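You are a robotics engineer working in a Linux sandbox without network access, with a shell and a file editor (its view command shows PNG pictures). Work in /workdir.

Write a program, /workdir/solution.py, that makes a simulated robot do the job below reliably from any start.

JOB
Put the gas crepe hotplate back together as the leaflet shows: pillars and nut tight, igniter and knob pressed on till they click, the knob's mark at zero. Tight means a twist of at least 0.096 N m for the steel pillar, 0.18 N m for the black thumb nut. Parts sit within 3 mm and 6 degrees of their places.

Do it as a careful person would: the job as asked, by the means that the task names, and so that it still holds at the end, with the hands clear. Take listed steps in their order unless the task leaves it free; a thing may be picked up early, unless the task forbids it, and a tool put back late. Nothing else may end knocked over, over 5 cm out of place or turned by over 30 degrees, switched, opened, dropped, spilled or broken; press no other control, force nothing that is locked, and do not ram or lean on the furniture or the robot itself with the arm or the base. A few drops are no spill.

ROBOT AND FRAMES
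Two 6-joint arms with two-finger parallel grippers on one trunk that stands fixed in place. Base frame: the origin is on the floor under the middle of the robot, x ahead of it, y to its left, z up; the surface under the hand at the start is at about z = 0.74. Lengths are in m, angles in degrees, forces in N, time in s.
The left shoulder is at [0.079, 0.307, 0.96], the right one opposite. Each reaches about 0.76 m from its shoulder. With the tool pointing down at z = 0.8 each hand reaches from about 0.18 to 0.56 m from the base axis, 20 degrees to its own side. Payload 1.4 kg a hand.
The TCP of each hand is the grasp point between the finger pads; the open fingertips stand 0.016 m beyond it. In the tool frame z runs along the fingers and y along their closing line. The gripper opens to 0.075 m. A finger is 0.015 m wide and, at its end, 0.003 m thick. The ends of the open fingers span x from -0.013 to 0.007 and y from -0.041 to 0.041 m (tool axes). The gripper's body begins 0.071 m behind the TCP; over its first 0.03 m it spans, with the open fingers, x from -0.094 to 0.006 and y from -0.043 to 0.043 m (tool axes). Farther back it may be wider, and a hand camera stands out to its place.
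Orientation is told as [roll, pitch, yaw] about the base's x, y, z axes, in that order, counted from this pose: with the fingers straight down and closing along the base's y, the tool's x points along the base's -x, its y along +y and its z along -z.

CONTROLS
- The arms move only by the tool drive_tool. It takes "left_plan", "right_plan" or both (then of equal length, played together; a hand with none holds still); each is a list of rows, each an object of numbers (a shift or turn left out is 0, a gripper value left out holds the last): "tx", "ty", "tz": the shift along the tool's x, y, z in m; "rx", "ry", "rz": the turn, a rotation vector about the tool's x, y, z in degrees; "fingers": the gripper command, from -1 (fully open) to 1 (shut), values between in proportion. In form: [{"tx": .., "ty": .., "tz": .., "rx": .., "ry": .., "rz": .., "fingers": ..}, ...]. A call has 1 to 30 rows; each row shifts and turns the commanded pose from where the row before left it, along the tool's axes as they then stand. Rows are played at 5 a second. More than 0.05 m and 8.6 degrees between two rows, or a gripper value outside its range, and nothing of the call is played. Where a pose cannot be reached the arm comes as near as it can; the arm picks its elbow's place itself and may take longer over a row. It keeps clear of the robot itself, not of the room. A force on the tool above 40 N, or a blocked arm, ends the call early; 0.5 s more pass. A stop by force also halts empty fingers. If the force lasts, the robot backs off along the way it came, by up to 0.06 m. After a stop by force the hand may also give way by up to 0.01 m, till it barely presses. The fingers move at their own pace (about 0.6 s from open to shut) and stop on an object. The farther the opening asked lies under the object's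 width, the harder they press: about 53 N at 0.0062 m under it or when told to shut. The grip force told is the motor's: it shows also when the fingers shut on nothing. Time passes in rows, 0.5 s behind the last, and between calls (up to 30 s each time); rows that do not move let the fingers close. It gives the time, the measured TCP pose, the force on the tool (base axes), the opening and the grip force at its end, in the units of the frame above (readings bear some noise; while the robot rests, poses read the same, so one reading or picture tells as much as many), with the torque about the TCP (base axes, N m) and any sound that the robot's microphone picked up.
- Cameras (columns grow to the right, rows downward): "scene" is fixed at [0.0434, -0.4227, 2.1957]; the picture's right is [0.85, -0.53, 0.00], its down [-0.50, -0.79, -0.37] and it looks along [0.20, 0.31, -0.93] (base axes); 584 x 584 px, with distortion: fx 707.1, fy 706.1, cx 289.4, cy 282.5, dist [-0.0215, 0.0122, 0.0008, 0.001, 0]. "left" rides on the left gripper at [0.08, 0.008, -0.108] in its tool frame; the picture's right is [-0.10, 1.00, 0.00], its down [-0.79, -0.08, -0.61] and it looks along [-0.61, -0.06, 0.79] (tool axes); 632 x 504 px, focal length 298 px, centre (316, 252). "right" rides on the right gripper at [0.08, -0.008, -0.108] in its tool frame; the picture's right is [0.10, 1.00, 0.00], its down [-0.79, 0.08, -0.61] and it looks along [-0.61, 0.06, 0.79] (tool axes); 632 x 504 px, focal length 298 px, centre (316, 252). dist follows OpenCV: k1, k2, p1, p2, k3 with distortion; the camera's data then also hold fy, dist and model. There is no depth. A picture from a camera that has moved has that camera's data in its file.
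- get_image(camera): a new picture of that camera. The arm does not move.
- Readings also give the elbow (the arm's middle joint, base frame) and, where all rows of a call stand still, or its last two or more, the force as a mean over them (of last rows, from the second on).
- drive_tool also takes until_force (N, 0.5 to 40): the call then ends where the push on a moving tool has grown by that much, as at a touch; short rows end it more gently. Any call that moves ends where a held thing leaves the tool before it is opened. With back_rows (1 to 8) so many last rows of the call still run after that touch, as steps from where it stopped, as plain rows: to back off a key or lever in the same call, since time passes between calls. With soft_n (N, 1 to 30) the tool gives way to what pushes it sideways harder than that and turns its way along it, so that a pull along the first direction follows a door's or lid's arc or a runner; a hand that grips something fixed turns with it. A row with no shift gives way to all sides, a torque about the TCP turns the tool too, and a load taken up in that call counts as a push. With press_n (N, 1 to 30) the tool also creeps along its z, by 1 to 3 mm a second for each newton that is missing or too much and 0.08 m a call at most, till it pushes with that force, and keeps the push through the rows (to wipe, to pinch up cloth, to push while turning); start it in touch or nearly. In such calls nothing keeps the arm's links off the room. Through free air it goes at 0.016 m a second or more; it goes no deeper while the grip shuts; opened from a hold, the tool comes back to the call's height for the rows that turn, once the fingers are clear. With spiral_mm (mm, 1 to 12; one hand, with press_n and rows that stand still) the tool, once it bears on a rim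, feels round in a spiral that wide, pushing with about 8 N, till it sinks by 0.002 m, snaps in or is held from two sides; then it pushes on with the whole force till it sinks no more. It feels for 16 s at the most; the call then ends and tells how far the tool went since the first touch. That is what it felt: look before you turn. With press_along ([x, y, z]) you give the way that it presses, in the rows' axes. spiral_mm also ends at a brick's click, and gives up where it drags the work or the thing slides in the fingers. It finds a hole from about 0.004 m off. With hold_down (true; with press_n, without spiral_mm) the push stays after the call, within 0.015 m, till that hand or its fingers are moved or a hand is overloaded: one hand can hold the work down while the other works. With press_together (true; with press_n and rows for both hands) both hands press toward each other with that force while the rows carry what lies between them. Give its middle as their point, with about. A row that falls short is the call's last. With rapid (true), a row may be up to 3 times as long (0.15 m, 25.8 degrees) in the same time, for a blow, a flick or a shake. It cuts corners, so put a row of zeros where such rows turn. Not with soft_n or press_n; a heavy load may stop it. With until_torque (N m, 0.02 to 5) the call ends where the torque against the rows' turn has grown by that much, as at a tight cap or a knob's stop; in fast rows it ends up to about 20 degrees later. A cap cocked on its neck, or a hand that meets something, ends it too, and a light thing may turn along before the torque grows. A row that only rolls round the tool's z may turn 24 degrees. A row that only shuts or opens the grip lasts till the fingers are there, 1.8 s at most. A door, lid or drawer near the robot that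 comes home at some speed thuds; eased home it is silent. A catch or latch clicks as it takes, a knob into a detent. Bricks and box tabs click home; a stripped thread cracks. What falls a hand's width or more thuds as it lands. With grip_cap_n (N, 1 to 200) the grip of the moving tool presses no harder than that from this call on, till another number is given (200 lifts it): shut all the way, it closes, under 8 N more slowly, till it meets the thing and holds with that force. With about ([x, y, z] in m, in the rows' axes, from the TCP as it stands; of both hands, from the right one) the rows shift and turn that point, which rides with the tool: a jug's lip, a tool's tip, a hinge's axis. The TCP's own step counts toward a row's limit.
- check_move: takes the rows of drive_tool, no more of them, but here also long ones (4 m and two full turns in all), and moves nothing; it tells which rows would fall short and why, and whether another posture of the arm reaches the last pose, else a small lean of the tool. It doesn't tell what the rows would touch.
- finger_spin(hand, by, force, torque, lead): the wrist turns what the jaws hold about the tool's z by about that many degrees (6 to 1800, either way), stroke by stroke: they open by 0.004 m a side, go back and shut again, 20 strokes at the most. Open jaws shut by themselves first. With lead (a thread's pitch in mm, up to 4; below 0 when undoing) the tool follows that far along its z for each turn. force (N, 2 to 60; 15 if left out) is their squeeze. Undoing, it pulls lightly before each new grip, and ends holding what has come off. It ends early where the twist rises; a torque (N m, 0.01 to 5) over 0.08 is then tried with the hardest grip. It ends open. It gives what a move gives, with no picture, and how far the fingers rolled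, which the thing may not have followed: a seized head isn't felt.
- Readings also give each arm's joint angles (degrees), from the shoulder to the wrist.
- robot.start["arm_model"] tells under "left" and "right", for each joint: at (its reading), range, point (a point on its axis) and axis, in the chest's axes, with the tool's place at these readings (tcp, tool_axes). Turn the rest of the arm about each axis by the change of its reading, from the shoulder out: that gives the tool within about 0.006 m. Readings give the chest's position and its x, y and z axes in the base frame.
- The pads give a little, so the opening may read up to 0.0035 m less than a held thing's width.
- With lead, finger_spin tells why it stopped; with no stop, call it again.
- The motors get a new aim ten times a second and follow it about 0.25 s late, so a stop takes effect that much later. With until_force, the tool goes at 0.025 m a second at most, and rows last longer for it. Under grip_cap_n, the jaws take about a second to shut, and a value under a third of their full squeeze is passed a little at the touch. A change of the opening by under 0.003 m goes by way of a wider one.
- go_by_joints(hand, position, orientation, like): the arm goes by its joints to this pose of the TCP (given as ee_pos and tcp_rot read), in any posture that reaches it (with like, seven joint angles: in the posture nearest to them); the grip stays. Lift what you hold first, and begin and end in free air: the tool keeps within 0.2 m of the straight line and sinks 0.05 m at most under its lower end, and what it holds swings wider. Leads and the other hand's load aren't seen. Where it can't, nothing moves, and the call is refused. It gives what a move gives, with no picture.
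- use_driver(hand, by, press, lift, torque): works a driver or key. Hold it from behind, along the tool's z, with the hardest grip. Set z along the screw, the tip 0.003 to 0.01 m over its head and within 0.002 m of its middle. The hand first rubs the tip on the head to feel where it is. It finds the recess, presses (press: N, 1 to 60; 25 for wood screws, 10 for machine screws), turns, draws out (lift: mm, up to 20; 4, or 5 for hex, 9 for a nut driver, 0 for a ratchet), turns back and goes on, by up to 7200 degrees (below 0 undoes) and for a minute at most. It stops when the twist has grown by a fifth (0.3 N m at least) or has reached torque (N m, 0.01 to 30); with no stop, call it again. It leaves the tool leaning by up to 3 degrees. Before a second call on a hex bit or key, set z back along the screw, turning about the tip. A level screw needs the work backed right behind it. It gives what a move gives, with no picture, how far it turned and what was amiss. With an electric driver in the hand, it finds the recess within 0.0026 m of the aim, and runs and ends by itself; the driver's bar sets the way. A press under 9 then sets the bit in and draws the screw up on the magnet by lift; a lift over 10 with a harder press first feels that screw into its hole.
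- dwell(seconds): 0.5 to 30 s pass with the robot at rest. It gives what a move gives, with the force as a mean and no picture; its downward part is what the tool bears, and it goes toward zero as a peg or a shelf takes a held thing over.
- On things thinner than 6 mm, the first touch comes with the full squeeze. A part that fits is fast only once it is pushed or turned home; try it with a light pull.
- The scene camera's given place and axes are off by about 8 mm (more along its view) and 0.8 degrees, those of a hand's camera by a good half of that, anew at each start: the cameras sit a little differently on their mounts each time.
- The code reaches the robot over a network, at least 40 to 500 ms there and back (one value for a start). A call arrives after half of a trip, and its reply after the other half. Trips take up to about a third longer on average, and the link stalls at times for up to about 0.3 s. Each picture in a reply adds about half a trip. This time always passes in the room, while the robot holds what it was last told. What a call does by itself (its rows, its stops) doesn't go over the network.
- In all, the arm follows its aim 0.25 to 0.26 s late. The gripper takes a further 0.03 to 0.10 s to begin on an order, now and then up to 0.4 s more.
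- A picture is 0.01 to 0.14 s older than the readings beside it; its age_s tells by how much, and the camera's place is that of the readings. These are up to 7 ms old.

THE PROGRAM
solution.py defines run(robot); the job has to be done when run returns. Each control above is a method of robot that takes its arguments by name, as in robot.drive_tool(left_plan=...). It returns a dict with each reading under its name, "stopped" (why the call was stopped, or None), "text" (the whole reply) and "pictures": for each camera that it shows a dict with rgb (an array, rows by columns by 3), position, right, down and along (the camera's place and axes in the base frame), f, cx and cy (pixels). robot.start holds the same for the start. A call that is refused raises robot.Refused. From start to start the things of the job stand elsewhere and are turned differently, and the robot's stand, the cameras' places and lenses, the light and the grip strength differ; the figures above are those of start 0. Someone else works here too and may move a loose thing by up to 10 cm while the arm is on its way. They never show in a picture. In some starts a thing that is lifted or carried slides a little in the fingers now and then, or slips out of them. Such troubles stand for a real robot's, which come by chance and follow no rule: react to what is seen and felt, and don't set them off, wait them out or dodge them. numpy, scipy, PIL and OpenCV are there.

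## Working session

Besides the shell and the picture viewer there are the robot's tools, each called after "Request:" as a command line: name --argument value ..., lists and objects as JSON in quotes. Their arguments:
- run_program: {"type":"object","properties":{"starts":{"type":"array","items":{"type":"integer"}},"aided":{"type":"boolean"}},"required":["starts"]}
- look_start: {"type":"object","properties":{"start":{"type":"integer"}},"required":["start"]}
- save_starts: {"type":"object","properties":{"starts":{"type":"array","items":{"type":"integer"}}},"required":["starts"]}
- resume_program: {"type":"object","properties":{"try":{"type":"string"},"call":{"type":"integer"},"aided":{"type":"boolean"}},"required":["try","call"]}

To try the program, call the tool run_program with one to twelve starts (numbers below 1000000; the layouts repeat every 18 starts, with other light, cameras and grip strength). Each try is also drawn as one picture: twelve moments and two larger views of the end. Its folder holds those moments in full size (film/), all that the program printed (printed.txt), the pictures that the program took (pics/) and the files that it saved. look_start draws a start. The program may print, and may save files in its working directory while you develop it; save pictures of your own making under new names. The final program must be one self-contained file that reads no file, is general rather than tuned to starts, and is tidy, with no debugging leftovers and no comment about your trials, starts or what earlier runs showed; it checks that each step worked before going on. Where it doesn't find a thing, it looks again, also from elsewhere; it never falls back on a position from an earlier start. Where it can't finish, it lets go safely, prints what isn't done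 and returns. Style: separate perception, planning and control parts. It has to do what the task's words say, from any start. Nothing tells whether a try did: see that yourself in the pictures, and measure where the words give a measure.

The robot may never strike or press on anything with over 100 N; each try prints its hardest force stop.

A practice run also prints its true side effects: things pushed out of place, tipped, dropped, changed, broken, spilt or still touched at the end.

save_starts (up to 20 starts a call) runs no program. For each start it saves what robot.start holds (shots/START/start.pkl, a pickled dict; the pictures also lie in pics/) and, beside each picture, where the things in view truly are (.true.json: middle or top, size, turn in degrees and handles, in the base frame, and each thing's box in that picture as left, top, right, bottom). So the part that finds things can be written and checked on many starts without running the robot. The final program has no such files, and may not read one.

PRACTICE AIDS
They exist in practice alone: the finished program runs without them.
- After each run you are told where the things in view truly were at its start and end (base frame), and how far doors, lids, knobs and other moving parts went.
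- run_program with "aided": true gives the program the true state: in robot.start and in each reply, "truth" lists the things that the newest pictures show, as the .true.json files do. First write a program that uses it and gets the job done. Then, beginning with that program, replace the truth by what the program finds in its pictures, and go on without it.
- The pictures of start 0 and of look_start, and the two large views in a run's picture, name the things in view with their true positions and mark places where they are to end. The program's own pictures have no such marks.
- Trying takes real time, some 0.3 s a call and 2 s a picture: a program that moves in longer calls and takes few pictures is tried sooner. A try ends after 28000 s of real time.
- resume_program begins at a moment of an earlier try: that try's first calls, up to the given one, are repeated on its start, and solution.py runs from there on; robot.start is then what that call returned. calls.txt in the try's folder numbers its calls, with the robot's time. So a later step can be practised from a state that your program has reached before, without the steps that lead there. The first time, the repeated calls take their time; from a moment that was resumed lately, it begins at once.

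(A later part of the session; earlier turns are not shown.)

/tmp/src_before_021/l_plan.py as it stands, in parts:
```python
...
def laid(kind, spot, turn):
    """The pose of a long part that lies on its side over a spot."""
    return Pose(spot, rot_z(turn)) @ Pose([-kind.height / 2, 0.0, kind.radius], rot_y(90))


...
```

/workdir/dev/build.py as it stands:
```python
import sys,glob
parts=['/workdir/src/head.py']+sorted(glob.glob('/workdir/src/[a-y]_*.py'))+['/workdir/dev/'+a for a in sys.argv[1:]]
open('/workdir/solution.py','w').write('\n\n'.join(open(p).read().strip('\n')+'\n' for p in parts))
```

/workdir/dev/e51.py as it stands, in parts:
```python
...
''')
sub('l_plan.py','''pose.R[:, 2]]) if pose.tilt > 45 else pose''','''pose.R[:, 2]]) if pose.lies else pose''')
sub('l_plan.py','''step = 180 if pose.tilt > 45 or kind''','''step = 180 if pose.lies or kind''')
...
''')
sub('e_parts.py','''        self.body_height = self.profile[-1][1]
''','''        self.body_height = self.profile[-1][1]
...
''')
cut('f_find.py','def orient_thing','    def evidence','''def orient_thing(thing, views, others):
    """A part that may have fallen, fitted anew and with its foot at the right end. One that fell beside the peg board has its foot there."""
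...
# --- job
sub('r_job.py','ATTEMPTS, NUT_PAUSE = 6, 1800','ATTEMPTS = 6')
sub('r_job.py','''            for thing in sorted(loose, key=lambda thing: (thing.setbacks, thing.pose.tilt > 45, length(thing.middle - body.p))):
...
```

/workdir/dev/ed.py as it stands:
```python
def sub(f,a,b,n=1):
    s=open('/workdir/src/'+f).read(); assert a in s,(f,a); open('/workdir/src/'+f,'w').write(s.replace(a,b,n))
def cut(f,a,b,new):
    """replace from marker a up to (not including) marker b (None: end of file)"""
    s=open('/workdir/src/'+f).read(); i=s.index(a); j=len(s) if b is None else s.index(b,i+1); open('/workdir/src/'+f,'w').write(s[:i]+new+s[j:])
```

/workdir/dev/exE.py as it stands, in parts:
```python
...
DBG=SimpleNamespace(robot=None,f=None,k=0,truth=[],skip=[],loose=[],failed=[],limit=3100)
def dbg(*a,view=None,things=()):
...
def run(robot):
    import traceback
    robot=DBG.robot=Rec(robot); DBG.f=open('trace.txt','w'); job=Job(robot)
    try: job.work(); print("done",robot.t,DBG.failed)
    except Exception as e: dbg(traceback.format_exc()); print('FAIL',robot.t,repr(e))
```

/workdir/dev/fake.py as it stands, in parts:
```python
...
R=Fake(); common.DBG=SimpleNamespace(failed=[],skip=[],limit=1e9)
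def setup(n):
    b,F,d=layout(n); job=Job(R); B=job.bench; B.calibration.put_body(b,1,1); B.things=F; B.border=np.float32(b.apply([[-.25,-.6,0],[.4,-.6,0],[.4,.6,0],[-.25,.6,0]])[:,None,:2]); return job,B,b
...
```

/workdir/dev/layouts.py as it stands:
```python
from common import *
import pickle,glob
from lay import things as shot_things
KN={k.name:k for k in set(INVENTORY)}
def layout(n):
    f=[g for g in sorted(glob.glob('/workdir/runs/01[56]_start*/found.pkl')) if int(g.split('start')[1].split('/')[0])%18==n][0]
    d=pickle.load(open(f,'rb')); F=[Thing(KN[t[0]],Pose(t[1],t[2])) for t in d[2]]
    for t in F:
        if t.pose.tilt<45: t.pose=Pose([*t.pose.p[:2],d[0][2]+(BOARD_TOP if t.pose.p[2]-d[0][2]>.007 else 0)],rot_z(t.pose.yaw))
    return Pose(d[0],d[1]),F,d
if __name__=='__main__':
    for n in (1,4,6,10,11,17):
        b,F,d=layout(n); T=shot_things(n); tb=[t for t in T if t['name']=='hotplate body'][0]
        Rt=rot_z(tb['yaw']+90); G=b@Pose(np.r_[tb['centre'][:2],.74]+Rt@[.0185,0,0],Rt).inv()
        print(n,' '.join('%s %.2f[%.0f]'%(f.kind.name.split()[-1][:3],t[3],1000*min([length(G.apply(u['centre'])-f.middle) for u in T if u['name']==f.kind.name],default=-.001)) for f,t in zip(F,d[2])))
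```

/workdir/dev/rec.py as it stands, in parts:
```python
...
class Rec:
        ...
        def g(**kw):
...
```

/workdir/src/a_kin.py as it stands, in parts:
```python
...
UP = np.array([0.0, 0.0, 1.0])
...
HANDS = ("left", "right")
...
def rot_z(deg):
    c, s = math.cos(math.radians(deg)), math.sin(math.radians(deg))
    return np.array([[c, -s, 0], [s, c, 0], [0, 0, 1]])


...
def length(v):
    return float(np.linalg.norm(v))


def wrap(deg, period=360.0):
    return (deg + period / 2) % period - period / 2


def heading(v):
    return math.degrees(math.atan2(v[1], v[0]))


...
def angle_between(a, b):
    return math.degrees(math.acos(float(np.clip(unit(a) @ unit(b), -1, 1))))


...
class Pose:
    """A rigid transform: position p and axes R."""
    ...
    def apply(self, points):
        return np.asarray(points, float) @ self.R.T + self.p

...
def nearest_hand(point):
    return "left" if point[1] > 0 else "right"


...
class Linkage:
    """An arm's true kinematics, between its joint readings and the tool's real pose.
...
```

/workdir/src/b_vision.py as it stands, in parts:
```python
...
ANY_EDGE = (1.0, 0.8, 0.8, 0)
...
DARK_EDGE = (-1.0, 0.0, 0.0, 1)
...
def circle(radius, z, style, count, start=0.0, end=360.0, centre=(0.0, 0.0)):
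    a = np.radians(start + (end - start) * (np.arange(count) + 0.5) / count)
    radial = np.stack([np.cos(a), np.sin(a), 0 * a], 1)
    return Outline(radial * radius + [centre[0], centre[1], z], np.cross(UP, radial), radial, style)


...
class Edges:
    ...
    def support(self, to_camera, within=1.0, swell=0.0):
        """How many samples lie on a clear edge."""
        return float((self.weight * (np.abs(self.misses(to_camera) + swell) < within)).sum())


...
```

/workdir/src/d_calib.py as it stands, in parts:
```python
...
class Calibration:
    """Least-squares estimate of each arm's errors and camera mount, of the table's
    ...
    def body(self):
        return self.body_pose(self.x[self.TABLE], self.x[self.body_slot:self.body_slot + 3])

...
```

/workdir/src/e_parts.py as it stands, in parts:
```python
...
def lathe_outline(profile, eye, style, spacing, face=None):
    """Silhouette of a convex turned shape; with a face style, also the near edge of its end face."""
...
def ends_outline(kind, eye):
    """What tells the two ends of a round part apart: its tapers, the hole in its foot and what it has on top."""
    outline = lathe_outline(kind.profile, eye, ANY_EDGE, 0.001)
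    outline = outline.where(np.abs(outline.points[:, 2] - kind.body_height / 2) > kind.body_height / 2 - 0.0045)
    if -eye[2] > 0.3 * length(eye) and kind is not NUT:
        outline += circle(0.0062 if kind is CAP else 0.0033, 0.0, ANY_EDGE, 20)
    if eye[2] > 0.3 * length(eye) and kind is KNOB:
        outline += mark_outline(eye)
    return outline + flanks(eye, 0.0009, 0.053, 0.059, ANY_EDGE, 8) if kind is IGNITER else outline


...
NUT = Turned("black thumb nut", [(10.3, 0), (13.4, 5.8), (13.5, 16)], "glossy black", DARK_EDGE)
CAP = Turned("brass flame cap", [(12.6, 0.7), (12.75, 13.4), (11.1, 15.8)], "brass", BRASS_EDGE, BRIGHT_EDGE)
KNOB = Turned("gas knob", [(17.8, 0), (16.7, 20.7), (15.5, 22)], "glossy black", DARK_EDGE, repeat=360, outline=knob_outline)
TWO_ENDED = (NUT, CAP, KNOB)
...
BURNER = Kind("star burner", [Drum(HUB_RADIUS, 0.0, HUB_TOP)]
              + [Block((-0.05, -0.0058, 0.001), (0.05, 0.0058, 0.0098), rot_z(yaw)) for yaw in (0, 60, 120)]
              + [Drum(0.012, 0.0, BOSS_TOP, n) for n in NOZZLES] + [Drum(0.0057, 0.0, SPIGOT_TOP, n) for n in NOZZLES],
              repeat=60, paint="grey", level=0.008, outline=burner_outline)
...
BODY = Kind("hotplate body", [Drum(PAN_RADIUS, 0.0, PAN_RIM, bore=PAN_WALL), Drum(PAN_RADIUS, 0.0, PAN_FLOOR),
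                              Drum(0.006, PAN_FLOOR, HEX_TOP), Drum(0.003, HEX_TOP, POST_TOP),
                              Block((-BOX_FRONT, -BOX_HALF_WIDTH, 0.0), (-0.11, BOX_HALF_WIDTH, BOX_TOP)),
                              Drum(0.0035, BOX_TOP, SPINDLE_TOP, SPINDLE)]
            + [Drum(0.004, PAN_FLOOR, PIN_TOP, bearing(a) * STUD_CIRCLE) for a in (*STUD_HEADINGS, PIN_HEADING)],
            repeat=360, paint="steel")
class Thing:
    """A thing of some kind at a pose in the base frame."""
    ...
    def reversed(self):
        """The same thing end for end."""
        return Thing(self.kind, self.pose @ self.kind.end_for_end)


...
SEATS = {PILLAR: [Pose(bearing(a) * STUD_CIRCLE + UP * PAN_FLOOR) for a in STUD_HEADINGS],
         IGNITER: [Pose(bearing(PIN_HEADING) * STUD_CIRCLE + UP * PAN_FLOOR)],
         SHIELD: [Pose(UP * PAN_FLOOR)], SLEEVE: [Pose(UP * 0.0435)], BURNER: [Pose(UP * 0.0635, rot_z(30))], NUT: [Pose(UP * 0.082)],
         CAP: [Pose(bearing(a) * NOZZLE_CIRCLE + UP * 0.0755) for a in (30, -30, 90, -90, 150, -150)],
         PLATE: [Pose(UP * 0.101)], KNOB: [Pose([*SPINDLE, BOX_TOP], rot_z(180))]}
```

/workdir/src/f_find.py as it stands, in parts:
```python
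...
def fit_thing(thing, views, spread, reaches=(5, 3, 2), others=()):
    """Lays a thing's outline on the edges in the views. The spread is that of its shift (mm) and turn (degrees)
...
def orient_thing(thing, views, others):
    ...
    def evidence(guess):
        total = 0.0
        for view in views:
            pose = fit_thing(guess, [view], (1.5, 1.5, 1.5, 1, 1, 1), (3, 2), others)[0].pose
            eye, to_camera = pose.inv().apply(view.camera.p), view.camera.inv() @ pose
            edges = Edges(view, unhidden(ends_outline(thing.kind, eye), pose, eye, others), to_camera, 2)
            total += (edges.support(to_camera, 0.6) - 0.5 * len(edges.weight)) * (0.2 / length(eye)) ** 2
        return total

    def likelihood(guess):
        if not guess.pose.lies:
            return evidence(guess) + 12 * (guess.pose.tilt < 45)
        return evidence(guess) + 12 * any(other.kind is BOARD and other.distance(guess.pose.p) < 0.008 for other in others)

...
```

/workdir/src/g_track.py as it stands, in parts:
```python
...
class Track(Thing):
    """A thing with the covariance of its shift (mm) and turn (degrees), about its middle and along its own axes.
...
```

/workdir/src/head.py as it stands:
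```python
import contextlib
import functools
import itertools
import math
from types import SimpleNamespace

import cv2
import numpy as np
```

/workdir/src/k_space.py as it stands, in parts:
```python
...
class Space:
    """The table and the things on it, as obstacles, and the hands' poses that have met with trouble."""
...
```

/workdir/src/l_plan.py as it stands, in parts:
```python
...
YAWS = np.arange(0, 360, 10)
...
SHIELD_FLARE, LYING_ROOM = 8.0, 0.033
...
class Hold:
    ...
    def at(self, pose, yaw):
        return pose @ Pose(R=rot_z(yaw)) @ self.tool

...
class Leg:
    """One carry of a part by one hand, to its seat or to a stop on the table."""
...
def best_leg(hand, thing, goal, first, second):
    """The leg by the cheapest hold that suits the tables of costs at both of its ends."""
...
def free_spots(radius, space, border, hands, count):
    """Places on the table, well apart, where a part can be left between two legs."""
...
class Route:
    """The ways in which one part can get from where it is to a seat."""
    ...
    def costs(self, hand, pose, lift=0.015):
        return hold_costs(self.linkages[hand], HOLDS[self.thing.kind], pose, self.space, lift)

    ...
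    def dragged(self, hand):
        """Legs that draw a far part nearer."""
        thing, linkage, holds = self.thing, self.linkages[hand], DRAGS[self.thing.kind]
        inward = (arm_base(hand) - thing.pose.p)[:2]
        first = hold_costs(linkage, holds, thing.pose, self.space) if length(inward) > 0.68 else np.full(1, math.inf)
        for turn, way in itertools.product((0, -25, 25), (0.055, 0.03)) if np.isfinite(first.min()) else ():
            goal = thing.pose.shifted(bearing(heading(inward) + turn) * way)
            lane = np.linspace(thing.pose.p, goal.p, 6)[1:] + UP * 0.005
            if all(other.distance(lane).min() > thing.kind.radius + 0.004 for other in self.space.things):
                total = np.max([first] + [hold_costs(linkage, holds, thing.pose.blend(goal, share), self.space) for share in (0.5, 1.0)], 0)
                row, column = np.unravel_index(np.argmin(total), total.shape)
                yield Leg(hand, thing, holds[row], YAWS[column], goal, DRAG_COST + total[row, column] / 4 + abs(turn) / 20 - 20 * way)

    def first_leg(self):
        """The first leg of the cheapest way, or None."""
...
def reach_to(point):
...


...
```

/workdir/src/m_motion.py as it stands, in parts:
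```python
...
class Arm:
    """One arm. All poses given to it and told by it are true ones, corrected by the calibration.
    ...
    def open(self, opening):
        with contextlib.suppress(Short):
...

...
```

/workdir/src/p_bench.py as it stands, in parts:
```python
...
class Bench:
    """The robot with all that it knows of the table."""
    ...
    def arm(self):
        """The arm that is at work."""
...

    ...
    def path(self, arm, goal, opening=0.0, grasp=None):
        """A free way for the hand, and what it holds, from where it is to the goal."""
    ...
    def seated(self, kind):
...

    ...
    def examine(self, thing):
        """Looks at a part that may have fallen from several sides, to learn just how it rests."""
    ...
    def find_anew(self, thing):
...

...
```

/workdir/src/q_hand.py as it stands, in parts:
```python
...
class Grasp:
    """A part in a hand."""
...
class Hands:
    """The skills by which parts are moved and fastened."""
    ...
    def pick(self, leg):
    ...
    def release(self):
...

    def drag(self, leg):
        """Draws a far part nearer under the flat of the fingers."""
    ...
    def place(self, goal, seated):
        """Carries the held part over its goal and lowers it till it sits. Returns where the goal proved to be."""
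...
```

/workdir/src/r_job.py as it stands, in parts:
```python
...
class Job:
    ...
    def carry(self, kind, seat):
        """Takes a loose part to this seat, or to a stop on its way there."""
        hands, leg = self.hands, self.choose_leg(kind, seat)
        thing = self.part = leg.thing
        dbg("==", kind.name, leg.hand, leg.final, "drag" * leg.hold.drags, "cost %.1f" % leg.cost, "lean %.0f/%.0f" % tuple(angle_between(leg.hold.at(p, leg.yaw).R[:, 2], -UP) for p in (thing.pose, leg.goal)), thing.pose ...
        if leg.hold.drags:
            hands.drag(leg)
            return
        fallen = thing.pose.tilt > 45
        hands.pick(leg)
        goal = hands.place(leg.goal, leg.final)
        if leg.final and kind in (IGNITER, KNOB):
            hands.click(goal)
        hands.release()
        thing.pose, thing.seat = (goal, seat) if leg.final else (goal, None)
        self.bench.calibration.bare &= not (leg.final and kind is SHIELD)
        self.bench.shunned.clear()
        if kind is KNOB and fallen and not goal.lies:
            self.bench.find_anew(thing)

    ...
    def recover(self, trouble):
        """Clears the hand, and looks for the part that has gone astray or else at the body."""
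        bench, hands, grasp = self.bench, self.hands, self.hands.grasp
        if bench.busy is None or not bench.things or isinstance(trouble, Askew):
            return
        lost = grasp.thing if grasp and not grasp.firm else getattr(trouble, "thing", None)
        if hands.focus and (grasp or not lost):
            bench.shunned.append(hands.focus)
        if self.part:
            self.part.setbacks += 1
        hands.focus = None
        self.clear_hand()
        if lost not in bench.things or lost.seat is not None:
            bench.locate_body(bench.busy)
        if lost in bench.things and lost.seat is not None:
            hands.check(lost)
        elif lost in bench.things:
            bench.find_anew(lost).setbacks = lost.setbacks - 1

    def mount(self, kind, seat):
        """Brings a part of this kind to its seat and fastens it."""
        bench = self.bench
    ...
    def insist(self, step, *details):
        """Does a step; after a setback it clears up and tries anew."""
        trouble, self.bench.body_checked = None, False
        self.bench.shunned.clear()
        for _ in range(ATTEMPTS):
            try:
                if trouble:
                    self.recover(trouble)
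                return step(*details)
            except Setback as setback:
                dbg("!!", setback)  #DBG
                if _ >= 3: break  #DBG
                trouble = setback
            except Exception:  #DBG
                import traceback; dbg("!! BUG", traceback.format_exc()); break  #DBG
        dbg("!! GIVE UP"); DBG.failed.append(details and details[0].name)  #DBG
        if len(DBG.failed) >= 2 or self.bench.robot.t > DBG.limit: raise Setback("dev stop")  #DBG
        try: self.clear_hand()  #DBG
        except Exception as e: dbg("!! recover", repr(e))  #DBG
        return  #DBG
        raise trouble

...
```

View /workdir/view/a.png

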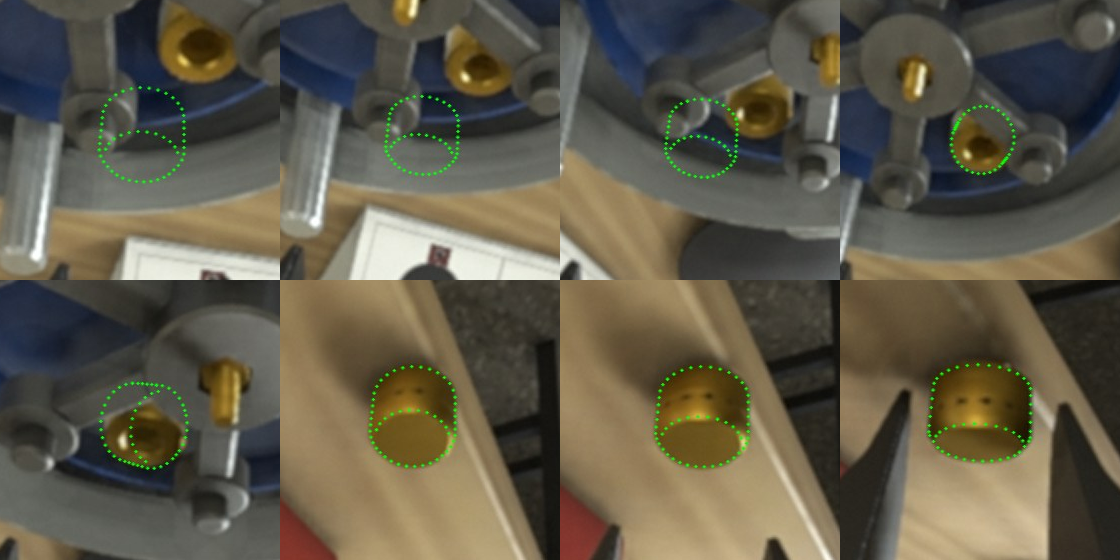

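```bash
cd /workdir/dev; cat > e52.py <<'EOF'
import sys; sys.path.insert(0,'/workdir/dev')
from ed import *
sub('e_parts.py','''    outline = lathe_outline(kind.profile, eye, ANY_EDGE, 0.001)
''','''    outline = lathe_outline(kind.profile, eye, ANY_EDGE, 0.004 if kind is CAP else 0.001)
''')
sub('e_parts.py','''circle(0.0062 if kind is CAP else 0.0033, 0.0, ANY_EDGE, 20)''','''circle(0.0062, 0.0, DARK_EDGE, 30) if kind is CAP else circle(0.0033, 0.0, ANY_EDGE, 20)''')
sub('f_find.py','''edges.support(to_camera, 0.6) - 0.5 * len(edges.weight)''','''edges.support(to_camera, within) - 0.5 * len(edges.weight)''')
sub('f_find.py','''        total = 0.0
        for view in views:
            pose = fit_thing(guess, [view], (1.5''','''        total, within = 0.0, 1.5 if thing.kind is CAP else 0.6
        for view in views:
            pose = fit_thing(guess, [view], (1.5''')
sub('f_find.py','''return evidence(guess) + 12 * (guess.pose.tilt < 45)''','''return evidence(guess) + 5 * (guess.pose.tilt < 45)''')
EOF
python3 e52.py; python3 build.py rec.py exE.py mode.py; (timeout 400 python3 z32.py 022_start163 022_start165 022_start174 & timeout 400 python3 z32.py 022_start164 022_start170 022_start167; wait) 2>&1 | cut -c1-250; python3 - <<'EOF'
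import cv2,numpy as np,glob
ims=[]
for st,ks in (('186',(74,75,76,131,132,143,144,145)),):
    for k in ks:
        im=cv2.imread('/workdir/runs/023_start%s/dbg/%03d.jpg'%(st,k)); g=(im[...,1].astype(int)>200)&(im[...,0]<80)&(im[...,2]<80)
        ys,xs=np.nonzero(g)
        if len(ys)==0: continue
        cy,cx=int(ys.mean()),int(xs.mean()); p=np.pad(im,((100,100),(100,100),(0,0)))
        ims.append(p[cy:cy+200,cx:cx+200])
while len(ims)%4: ims.append(ims[0]*0)
cv2.imwrite('/workdir/view/a.png',np.vstack([np.hstack(ims[i:i+4]) for i in range(0,len(ims),4)]))
EOF
```

```text
022_start163 nut 19/-1 knob 81/-21 cap 17/-7 cap 15/-12 cap 13/-17 cap 18/-8 cap 12/-9 cap 12/-13
022_start164 nut 36/10 knob 16/-26 cap 7/-5 cap 11/-5 cap 5/-3 cap 10/-4 cap 7/-5 cap 5/-10
022_start165 nut 25/-0 knob 55/-78 cap 14/-5 cap 9/-20 cap 13/-15 cap 15/-10 cap 13/-16 cap 14/-13
022_start170 nut 47/38 knob 66/9 cap 14/-4 cap 13/-15 cap 15/-5 cap 13/-2 cap 16/-12 cap 17/-11
022_start174 nut 40/27 knob 92/-27 cap 12/-11 cap 7/-26 cap 12/-17 cap 7/-2 cap 17/-7 cap 11/-18
022_start167 nut 48/29 knob 69/-8 cap 11/-5 cap 14/-9 cap 12/-15 cap 14/-5 cap 14/-8 cap 7/-16
```

View /workdir/view/a.png

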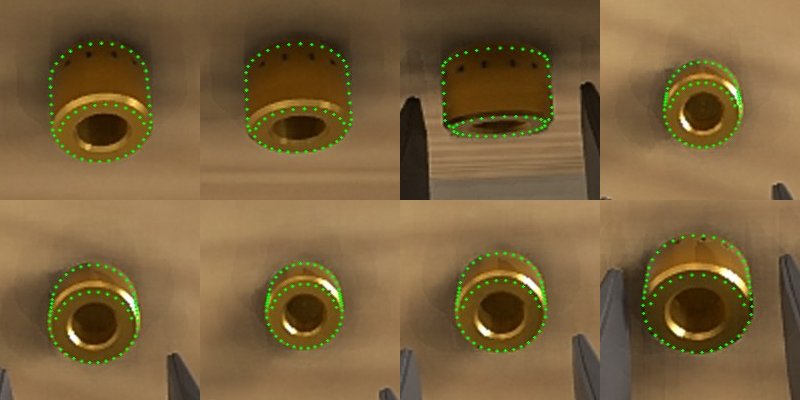

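```bash
cd /workdir/dev; cat > e53.py <<'EOF'
import sys; sys.path.insert(0,'/workdir/dev')
from ed import *
sub('r_job.py','''            bench.find_anew(lost).setbacks = lost.setbacks - 1
''','''            bench.find_anew(lost).setbacks = lost.setbacks - 1
        elif grasp and grasp.thing.seat is None and grasp.thing.kind in TWO_ENDED:
            bench.examine(grasp.thing)
''')
EOF
python3 e53.py; cat > z33.py <<'EOF'
from layouts import *
import time
L={h:Linkage(h,np.zeros(10)) for h in HANDS}
def lean(T): return round(angle_between(T.R[:,2],-UP))
for n in map(int,sys.argv[1:]):
  b,F,d=layout(n); border=d[3] if len(d)>3 else np.float32(b.apply([[-.25,-.6,0],[.4,-.6,0],[.4,.6,0],[-.25,.6,0]])[:,None,:2])
  for kind in (CAP,NUT,KNOB):
    for th in [t for t in F if t.kind is kind][:3]:
      t0=time.time(); keep=th.pose; th.pose=th.reversed().pose; S=b@SEATS[kind][0]; txt='%d %s r%.0f '%(n,kind.name.split()[-1],1000*reach_to(keep.p))
      for k in range(5):
        sp=Space(b.p[2],F+[Thing(BODY,b)]); g=Route(L,th,S,sp,border).first_leg()
        if g is None: txt+='NONE'; break
        txt+='%s%s%d/%d'%(g.hand[0],'D'*g.hold.drags,lean(g.hold.at(th.pose,g.yaw)),lean(g.hold.at(g.goal,g.yaw)))+'(%.1f)T%d'%(g.cost,g.goal.tilt)+('' if g.final else ' > '); th.pose=g.goal
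        if g.final: break
      th.pose=keep; print(txt,'%.0fs'%(time.time()-t0),flush=True)
EOF
(python3 z33.py 6 3 & python3 z33.py 13 9; wait)
```

```text
13 cap r271 l50/40(11.7)T90 > l46/44(7.4)T0 > r30/30(1.6)T0 7s
6 cap r230 r50/40(11.7)T90 > r46/44(5.8)T0 > l0/0(0.0)T0 9s
13 cap r362 l50/40(11.7)T90 > l46/44(7.4)T0 > r30/30(1.6)T0 8s
6 cap r323 r44/46(11.7)T90 > r40/50(5.8)T0 > l0/0(0.0)T0 9s
13 cap r403 r44/46(11.6)T90 > r46/44(7.4)T0 > r30/30(1.6)T0 5s
13 nut r720 NONE 0s
6 cap r641 l50/40(12.2)T90 > l46/44(5.8)T0 > l0/0(0.0)T0 7s
13 knob r358 r44/46(11.7)T90 > r40/50(6.3)T0 > r10/10(1.6)T0 9s
6 nut r682 r50/40(11.8)T90 > r46/44(5.8)T0 > l0/0(0.0)T0 6s
9 cap r308 l50/40(11.7)T90 > l46/44(7.4)T0 > l30/30(1.6)T0 8s
6 knob r228 l50/40(11.7)T90 > l46/44(6.2)T0 > l0/0(0.5)T0 8s
9 cap r245 l44/46(11.7)T90 > l40/50(7.4)T0 > l30/30(1.6)T0 8s
3 cap r313 l50/40(11.7)T90 > l46/44(7.5)T0 > l30/30(1.7)T0 6s
3 cap r480 r50/40(12.1)T90 > r40/50(7.8)T0 > l30/30(1.7)T0 4s
9 cap r388 l50/40(11.7)T90 > l46/44(7.4)T0 > l30/30(1.6)T0 8s
3 cap r392 l50/40(11.7)T90 > l46/44(7.5)T0 > l30/30(1.7)T0 6s
9 nut r639 r50/40(11.7)T90 > r40/50(6.0)T0 > r10/10(0.2)T0 6s
3 nut r685 r50/40(11.8)T90 > r40/50(7.2)T0 > l20/20(1.2)T0 5s
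9 knob r326 l50/40(11.7)T90 > l46/44(6.2)T0 > l20/20(2.7)T0 8s
3 knob r291 l44/46(11.7)T90 > l40/50(6.2)T0 > l0/0(0.4)T0 8s
```

```bash
cd /workdir/dev; cat > e54.py <<'EOF'
import sys; sys.path.insert(0,'/workdir/dev')
from ed import *
sub('l_plan.py','''                row, column = np.unravel_index(np.argmin(total), total.shape)
                yield Leg(hand, thing, holds[row]''','''                total += (wrap(YAWS + thing.pose.yaw - heading(-inward) - turn) / 8) ** 2
                row, column = np.unravel_index(np.argmin(total), total.shape)
                yield Leg(hand, thing, holds[row]''')
sub('r_job.py','''            hands.drag(leg)
            return
''','''            hands.drag(leg)
            if length(self.bench.find_anew(thing).middle - thing.middle) > 0.02:
                self.bench.shunned.append(hands.focus)
            return
''')
sub('r_job.py','''                if _ >= 3: break  #DBG
''','')
EOF
python3 e54.py; cat > z34.py <<'EOF'
from layouts import *
import pickle,glob
for n in range(18):
    b,F,d=layout(n); print(n,np.round(b.p[:2]*1000),end='; ')
EOF
python3 z34.py; cat >> exE.py <<'EOF'
def dev_flip(job,kind):
    b=job.bench; hands=job.hands; th=min([t for t in b.things if t.kind is kind],key=lambda t:abs(reach_to(t.pose.p)-.4))
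    for step in range(2):
        r=Route(b.linkages,th,b.calibration.body@SEATS[kind][0],b.space,b.border); hand=nearest_hand(th.pose.p)
        spots=free_spots(LYING_ROOM,r.space,b.border,[hand],4); up=[Pose(s)@kind.end_for_end for s in spots]; legs=[]
        if step==0:
            upc=np.min([r.costs(hand,p) for p in up],0)
            for s,turn in itertools.product(spots,range(0,360,30)):
                pose=laid(kind,s,turn); there=r.costs(hand,pose); leg=best_leg(hand,th,pose,r.picks[hand],there)
                leg.cost+=best_leg(hand,Thing(kind,pose),pose,there,upc).cost; legs.append(leg)
        else: legs=[best_leg(hand,th,p,r.picks[hand],r.costs(hand,p)) for p in up]
        leg=min(legs,key=lambda l:l.cost); dbg('== FLIP',kind.name,hand,leg.cost,leg.goal.p*1000)
        if not np.isfinite(leg.cost): return
        hands.pick(leg); goal=hands.place(leg.goal,False); hands.release(); th.pose=goal
    b.find_anew(th)
EOF
sed -i 's/^    MODE(B)$/    MODE(job,B)/' exE.py; cat fake.py | head -60
```

```text
0 [433.  64.]; 1 [435. 178.]; 2 [667.   9.]; 3 [548.  25.]; 4 [488. -20.]; 5 [401. 131.]; 6 [464. 182.]; 7 [451.  72.]; 8 [589.  22.]; 9 [496. -25.]; 10 [509.  48.]; 11 [457.  65.]; 12 [471. 179.]; 13 [545. -93.]; 14 [486.  77.]; 15 [564.  17.]; 16 [559. 175.]; 17 [545. -85.]; from layouts import *
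import common,pickle
def rpy(R):
    M=R@TOOL_DOWN.T; return [math.degrees(math.atan2(M[2,1],M[2,2])),-math.degrees(math.asin(M[2,0])),math.degrees(math.atan2(M[1,0],M[0,0]))]
class Fake:
    class Refused(Exception): pass
    def __init__(s):
        s.P={h:rest_pose(h) for h in HANDS}; s.w={h:.075 for h in HANDS}; s.t=0; s.n=0; s.held=.005
        s.start=s.reply(); s.start['pictures']={h:s.pic(h) for h in HANDS}
    def pic(s,h):
        c=s.P[h]@MOUNT[h]; return dict(rgb=np.random.randint(90,110,(504,632,3)).astype(np.uint8),position=c.p,right=c.R[:,0],down=c.R[:,1],along=c.R[:,2],f=298,cx=316,cy=252)
    def reply(s):
        r={'stopped':None}
        for h in HANDS: r.update({h+'_ee_pos':s.P[h].p,h+'_tcp_rot':rpy(s.P[h].R),h+'_width':s.w[h],h+'_gripper_force':0,h+'_wrist_force':[0,0,0],h+'_moment':[0,0,0]})
        return r
    def get_image(s,camera): s.n+=1; return {'pictures':{camera:s.pic(camera)}}
    def drive_tool(s,**kw):
        s.n+=1
        for h in HANDS:
            for row in kw.get(h+'_plan',[]):
                v=[row.get(k,0) for k in ROW_KEYS]; s.P[h]=s.P[h]@Pose(v[:3],rot_vec(v[3:])); s.t+=.2
                if 'fingers' in row: s.w[h]=max(s.held,(1-row['fingers'])*.0375)
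        s.t+=.5
        return s.reply()
def tru(*a): return ''
common.tru=tru
def quiet(*a,**k): print(R.n,'%.0f'%R.t,*[np.round(x,1) if isinstance(x,np.ndarray) else x for x in a])
common.dbg=quiet
R=Fake(); common.DBG=SimpleNamespace(failed=[],skip=[],limit=1e9)
def setup(n):
    b,F,d=layout(n); job=Job(R); B=job.bench; B.calibration.put_body(b,1,1); B.things=F; B.border=np.float32(b.apply([[-.25,-.6,0],[.4,-.6,0],[.4,.6,0],[-.25,.6,0]])[:,None,:2]); return job,B,b
if __name__=='__main__':
    job,B,b=setup(15)
    for kind,seats in SEATS.items():
        if kind is PLATE: break
        for t,s in zip([t for t in B.things if t.kind is kind],seats): t.pose=b@s; t.seat=s
    def fitted(self,*a,**k):
        t=self.at(self.pose); t.agree,t.count=80,90; return t
    Track.fitted=fitted; Calibration.sight_body=lambda *a,**k:True
    job.mount(PLATE,SEATS[PLATE][0]); print(B.busy,B.guards,R.P['right'].p)
    B.locate_body('left')
```

```bash
cd /workdir/dev; cat > mode.py <<'EOF'
def MODE(job,B):
    x,y=B.p[:2]*1000; kind=None
    if math.hypot(x-491,y+22)<16: kind=CAP if x<492 else NUT
    if math.hypot(x-454,y-69)<13: kind=KNOB if x<454 else CAP
    if kind:
        try: dev_flip(job,kind)
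        except Setback as s:
            dbg('!! flip',s)
            try: job.recover(s)
            except Setback as s: dbg('!! flip recover',s)
EOF
cat > fake2.py <<'EOF'
from fake import *
import fake
job,B,b=setup(13); log=[]
def q(*a,**k):
    if a[0] in('==','strokes','== turn burner','!!','!! stuck','drag to','== FLIP') : print(R.n,'%.0f'%R.t,*[np.round(x,1) if isinstance(x,np.ndarray) else x for x in a])
common.dbg=q
for kind,seats in SEATS.items():
    if kind is NUT: break
    for t,s in zip([t for t in B.things if t.kind is kind],seats): t.pose=b@s; t.seat=s
cnt=[0]
def fitted(self,*a,**k):
    p=self.pose
    if self.kind is BURNER and cnt[0]<1: cnt[0]+=1; p=p@Pose(R=rot_z(9))
    t=self.at(p); t.agree,t.count=80,90; return t
Track.fitted=fitted; Calibration.sight_body=lambda *a,**k:True
Bench.find_anew=lambda s,t:t
Grasp.firm=property(lambda s:True)
Hands.lower=lambda s,g:0.0
old=Arm.turn
def turn(s,*p,torque):
    if B.seated(NUT).screwed>2100: return True
    return old(s,*p,torque=torque)
Arm.turn=turn
R.held=.027; job.mount(NUT,SEATS[NUT][0]); print('nut done',B.seated(NUT).fast)
R.held=.025; job.mount(CAP,SEATS[CAP][0])
import itertools
exec(open('exE.py').read().split('def run(robot)')[1].split('\n',5)[5],common.__dict__)
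common.dev_flip(job,KNOB)
def press(s,g,h,f): s.arm.sounds+='click'; return 0
Grasp.press=press
R.held=.035; job.mount(KNOB,SEATS[KNOB][0])
EOF
python3 build.py rec.py exE.py mode.py; python3 names.py | grep undefined; timeout 300 python3 fake2.py 2>&1 | tail -30 | cut -c1-170
```

```text
0 0 == black thumb nut right False drag cost 13.9 lean 63/63 [ 767.9 -170.3  741.2] [ 743.4 -187.7  741.2]
11 22 drag to [-40.9 -20.9 -35.7  -0.5   6.2  -1. ] [-24.5 -17.4   0. ] [0, 0, 0]
13 24 == black thumb nut right False  cost 8.2 lean 54/54 [ 727.  -191.2  741.2] [ 480. -460.  740.]
30 52 == black thumb nut right True  cost 0.7 lean 10/10 [ 480. -460.  740.] 
48 81 strokes right 450.0 315.0 19.999999999999993
93 241 strokes right 450.0 315.0 19.999999999999993
104 259 == turn burner right [ 3.8  8.4  0.   0.   0.  -9. ] 0.16326530612244813
115 276 strokes right 450.0 315.0 19.999999999999993
nut done True
127 293 == brass flame cap right True  cost 1.6 lean 30/30 [319.  -47.2 741.2] 
145 321 == FLIP gas knob left 6.6546938775510185 [445.5 410.5 757.8]
164 354 == FLIP gas knob left 3.3469387755102034 [500. 400. 762.]
183 386 == gas knob left False  cost 11.7 lean 50/40 [500. 400. 762.] [445.5 410.5 757.8]
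201 413 == gas knob left False  cost 6.2 lean 46/44 [445.5 410.5 757.8] [380.  20. 740.]
220 446 == gas knob right True  cost 1.4 lean 20/20 [380.  20. 740.] 
```

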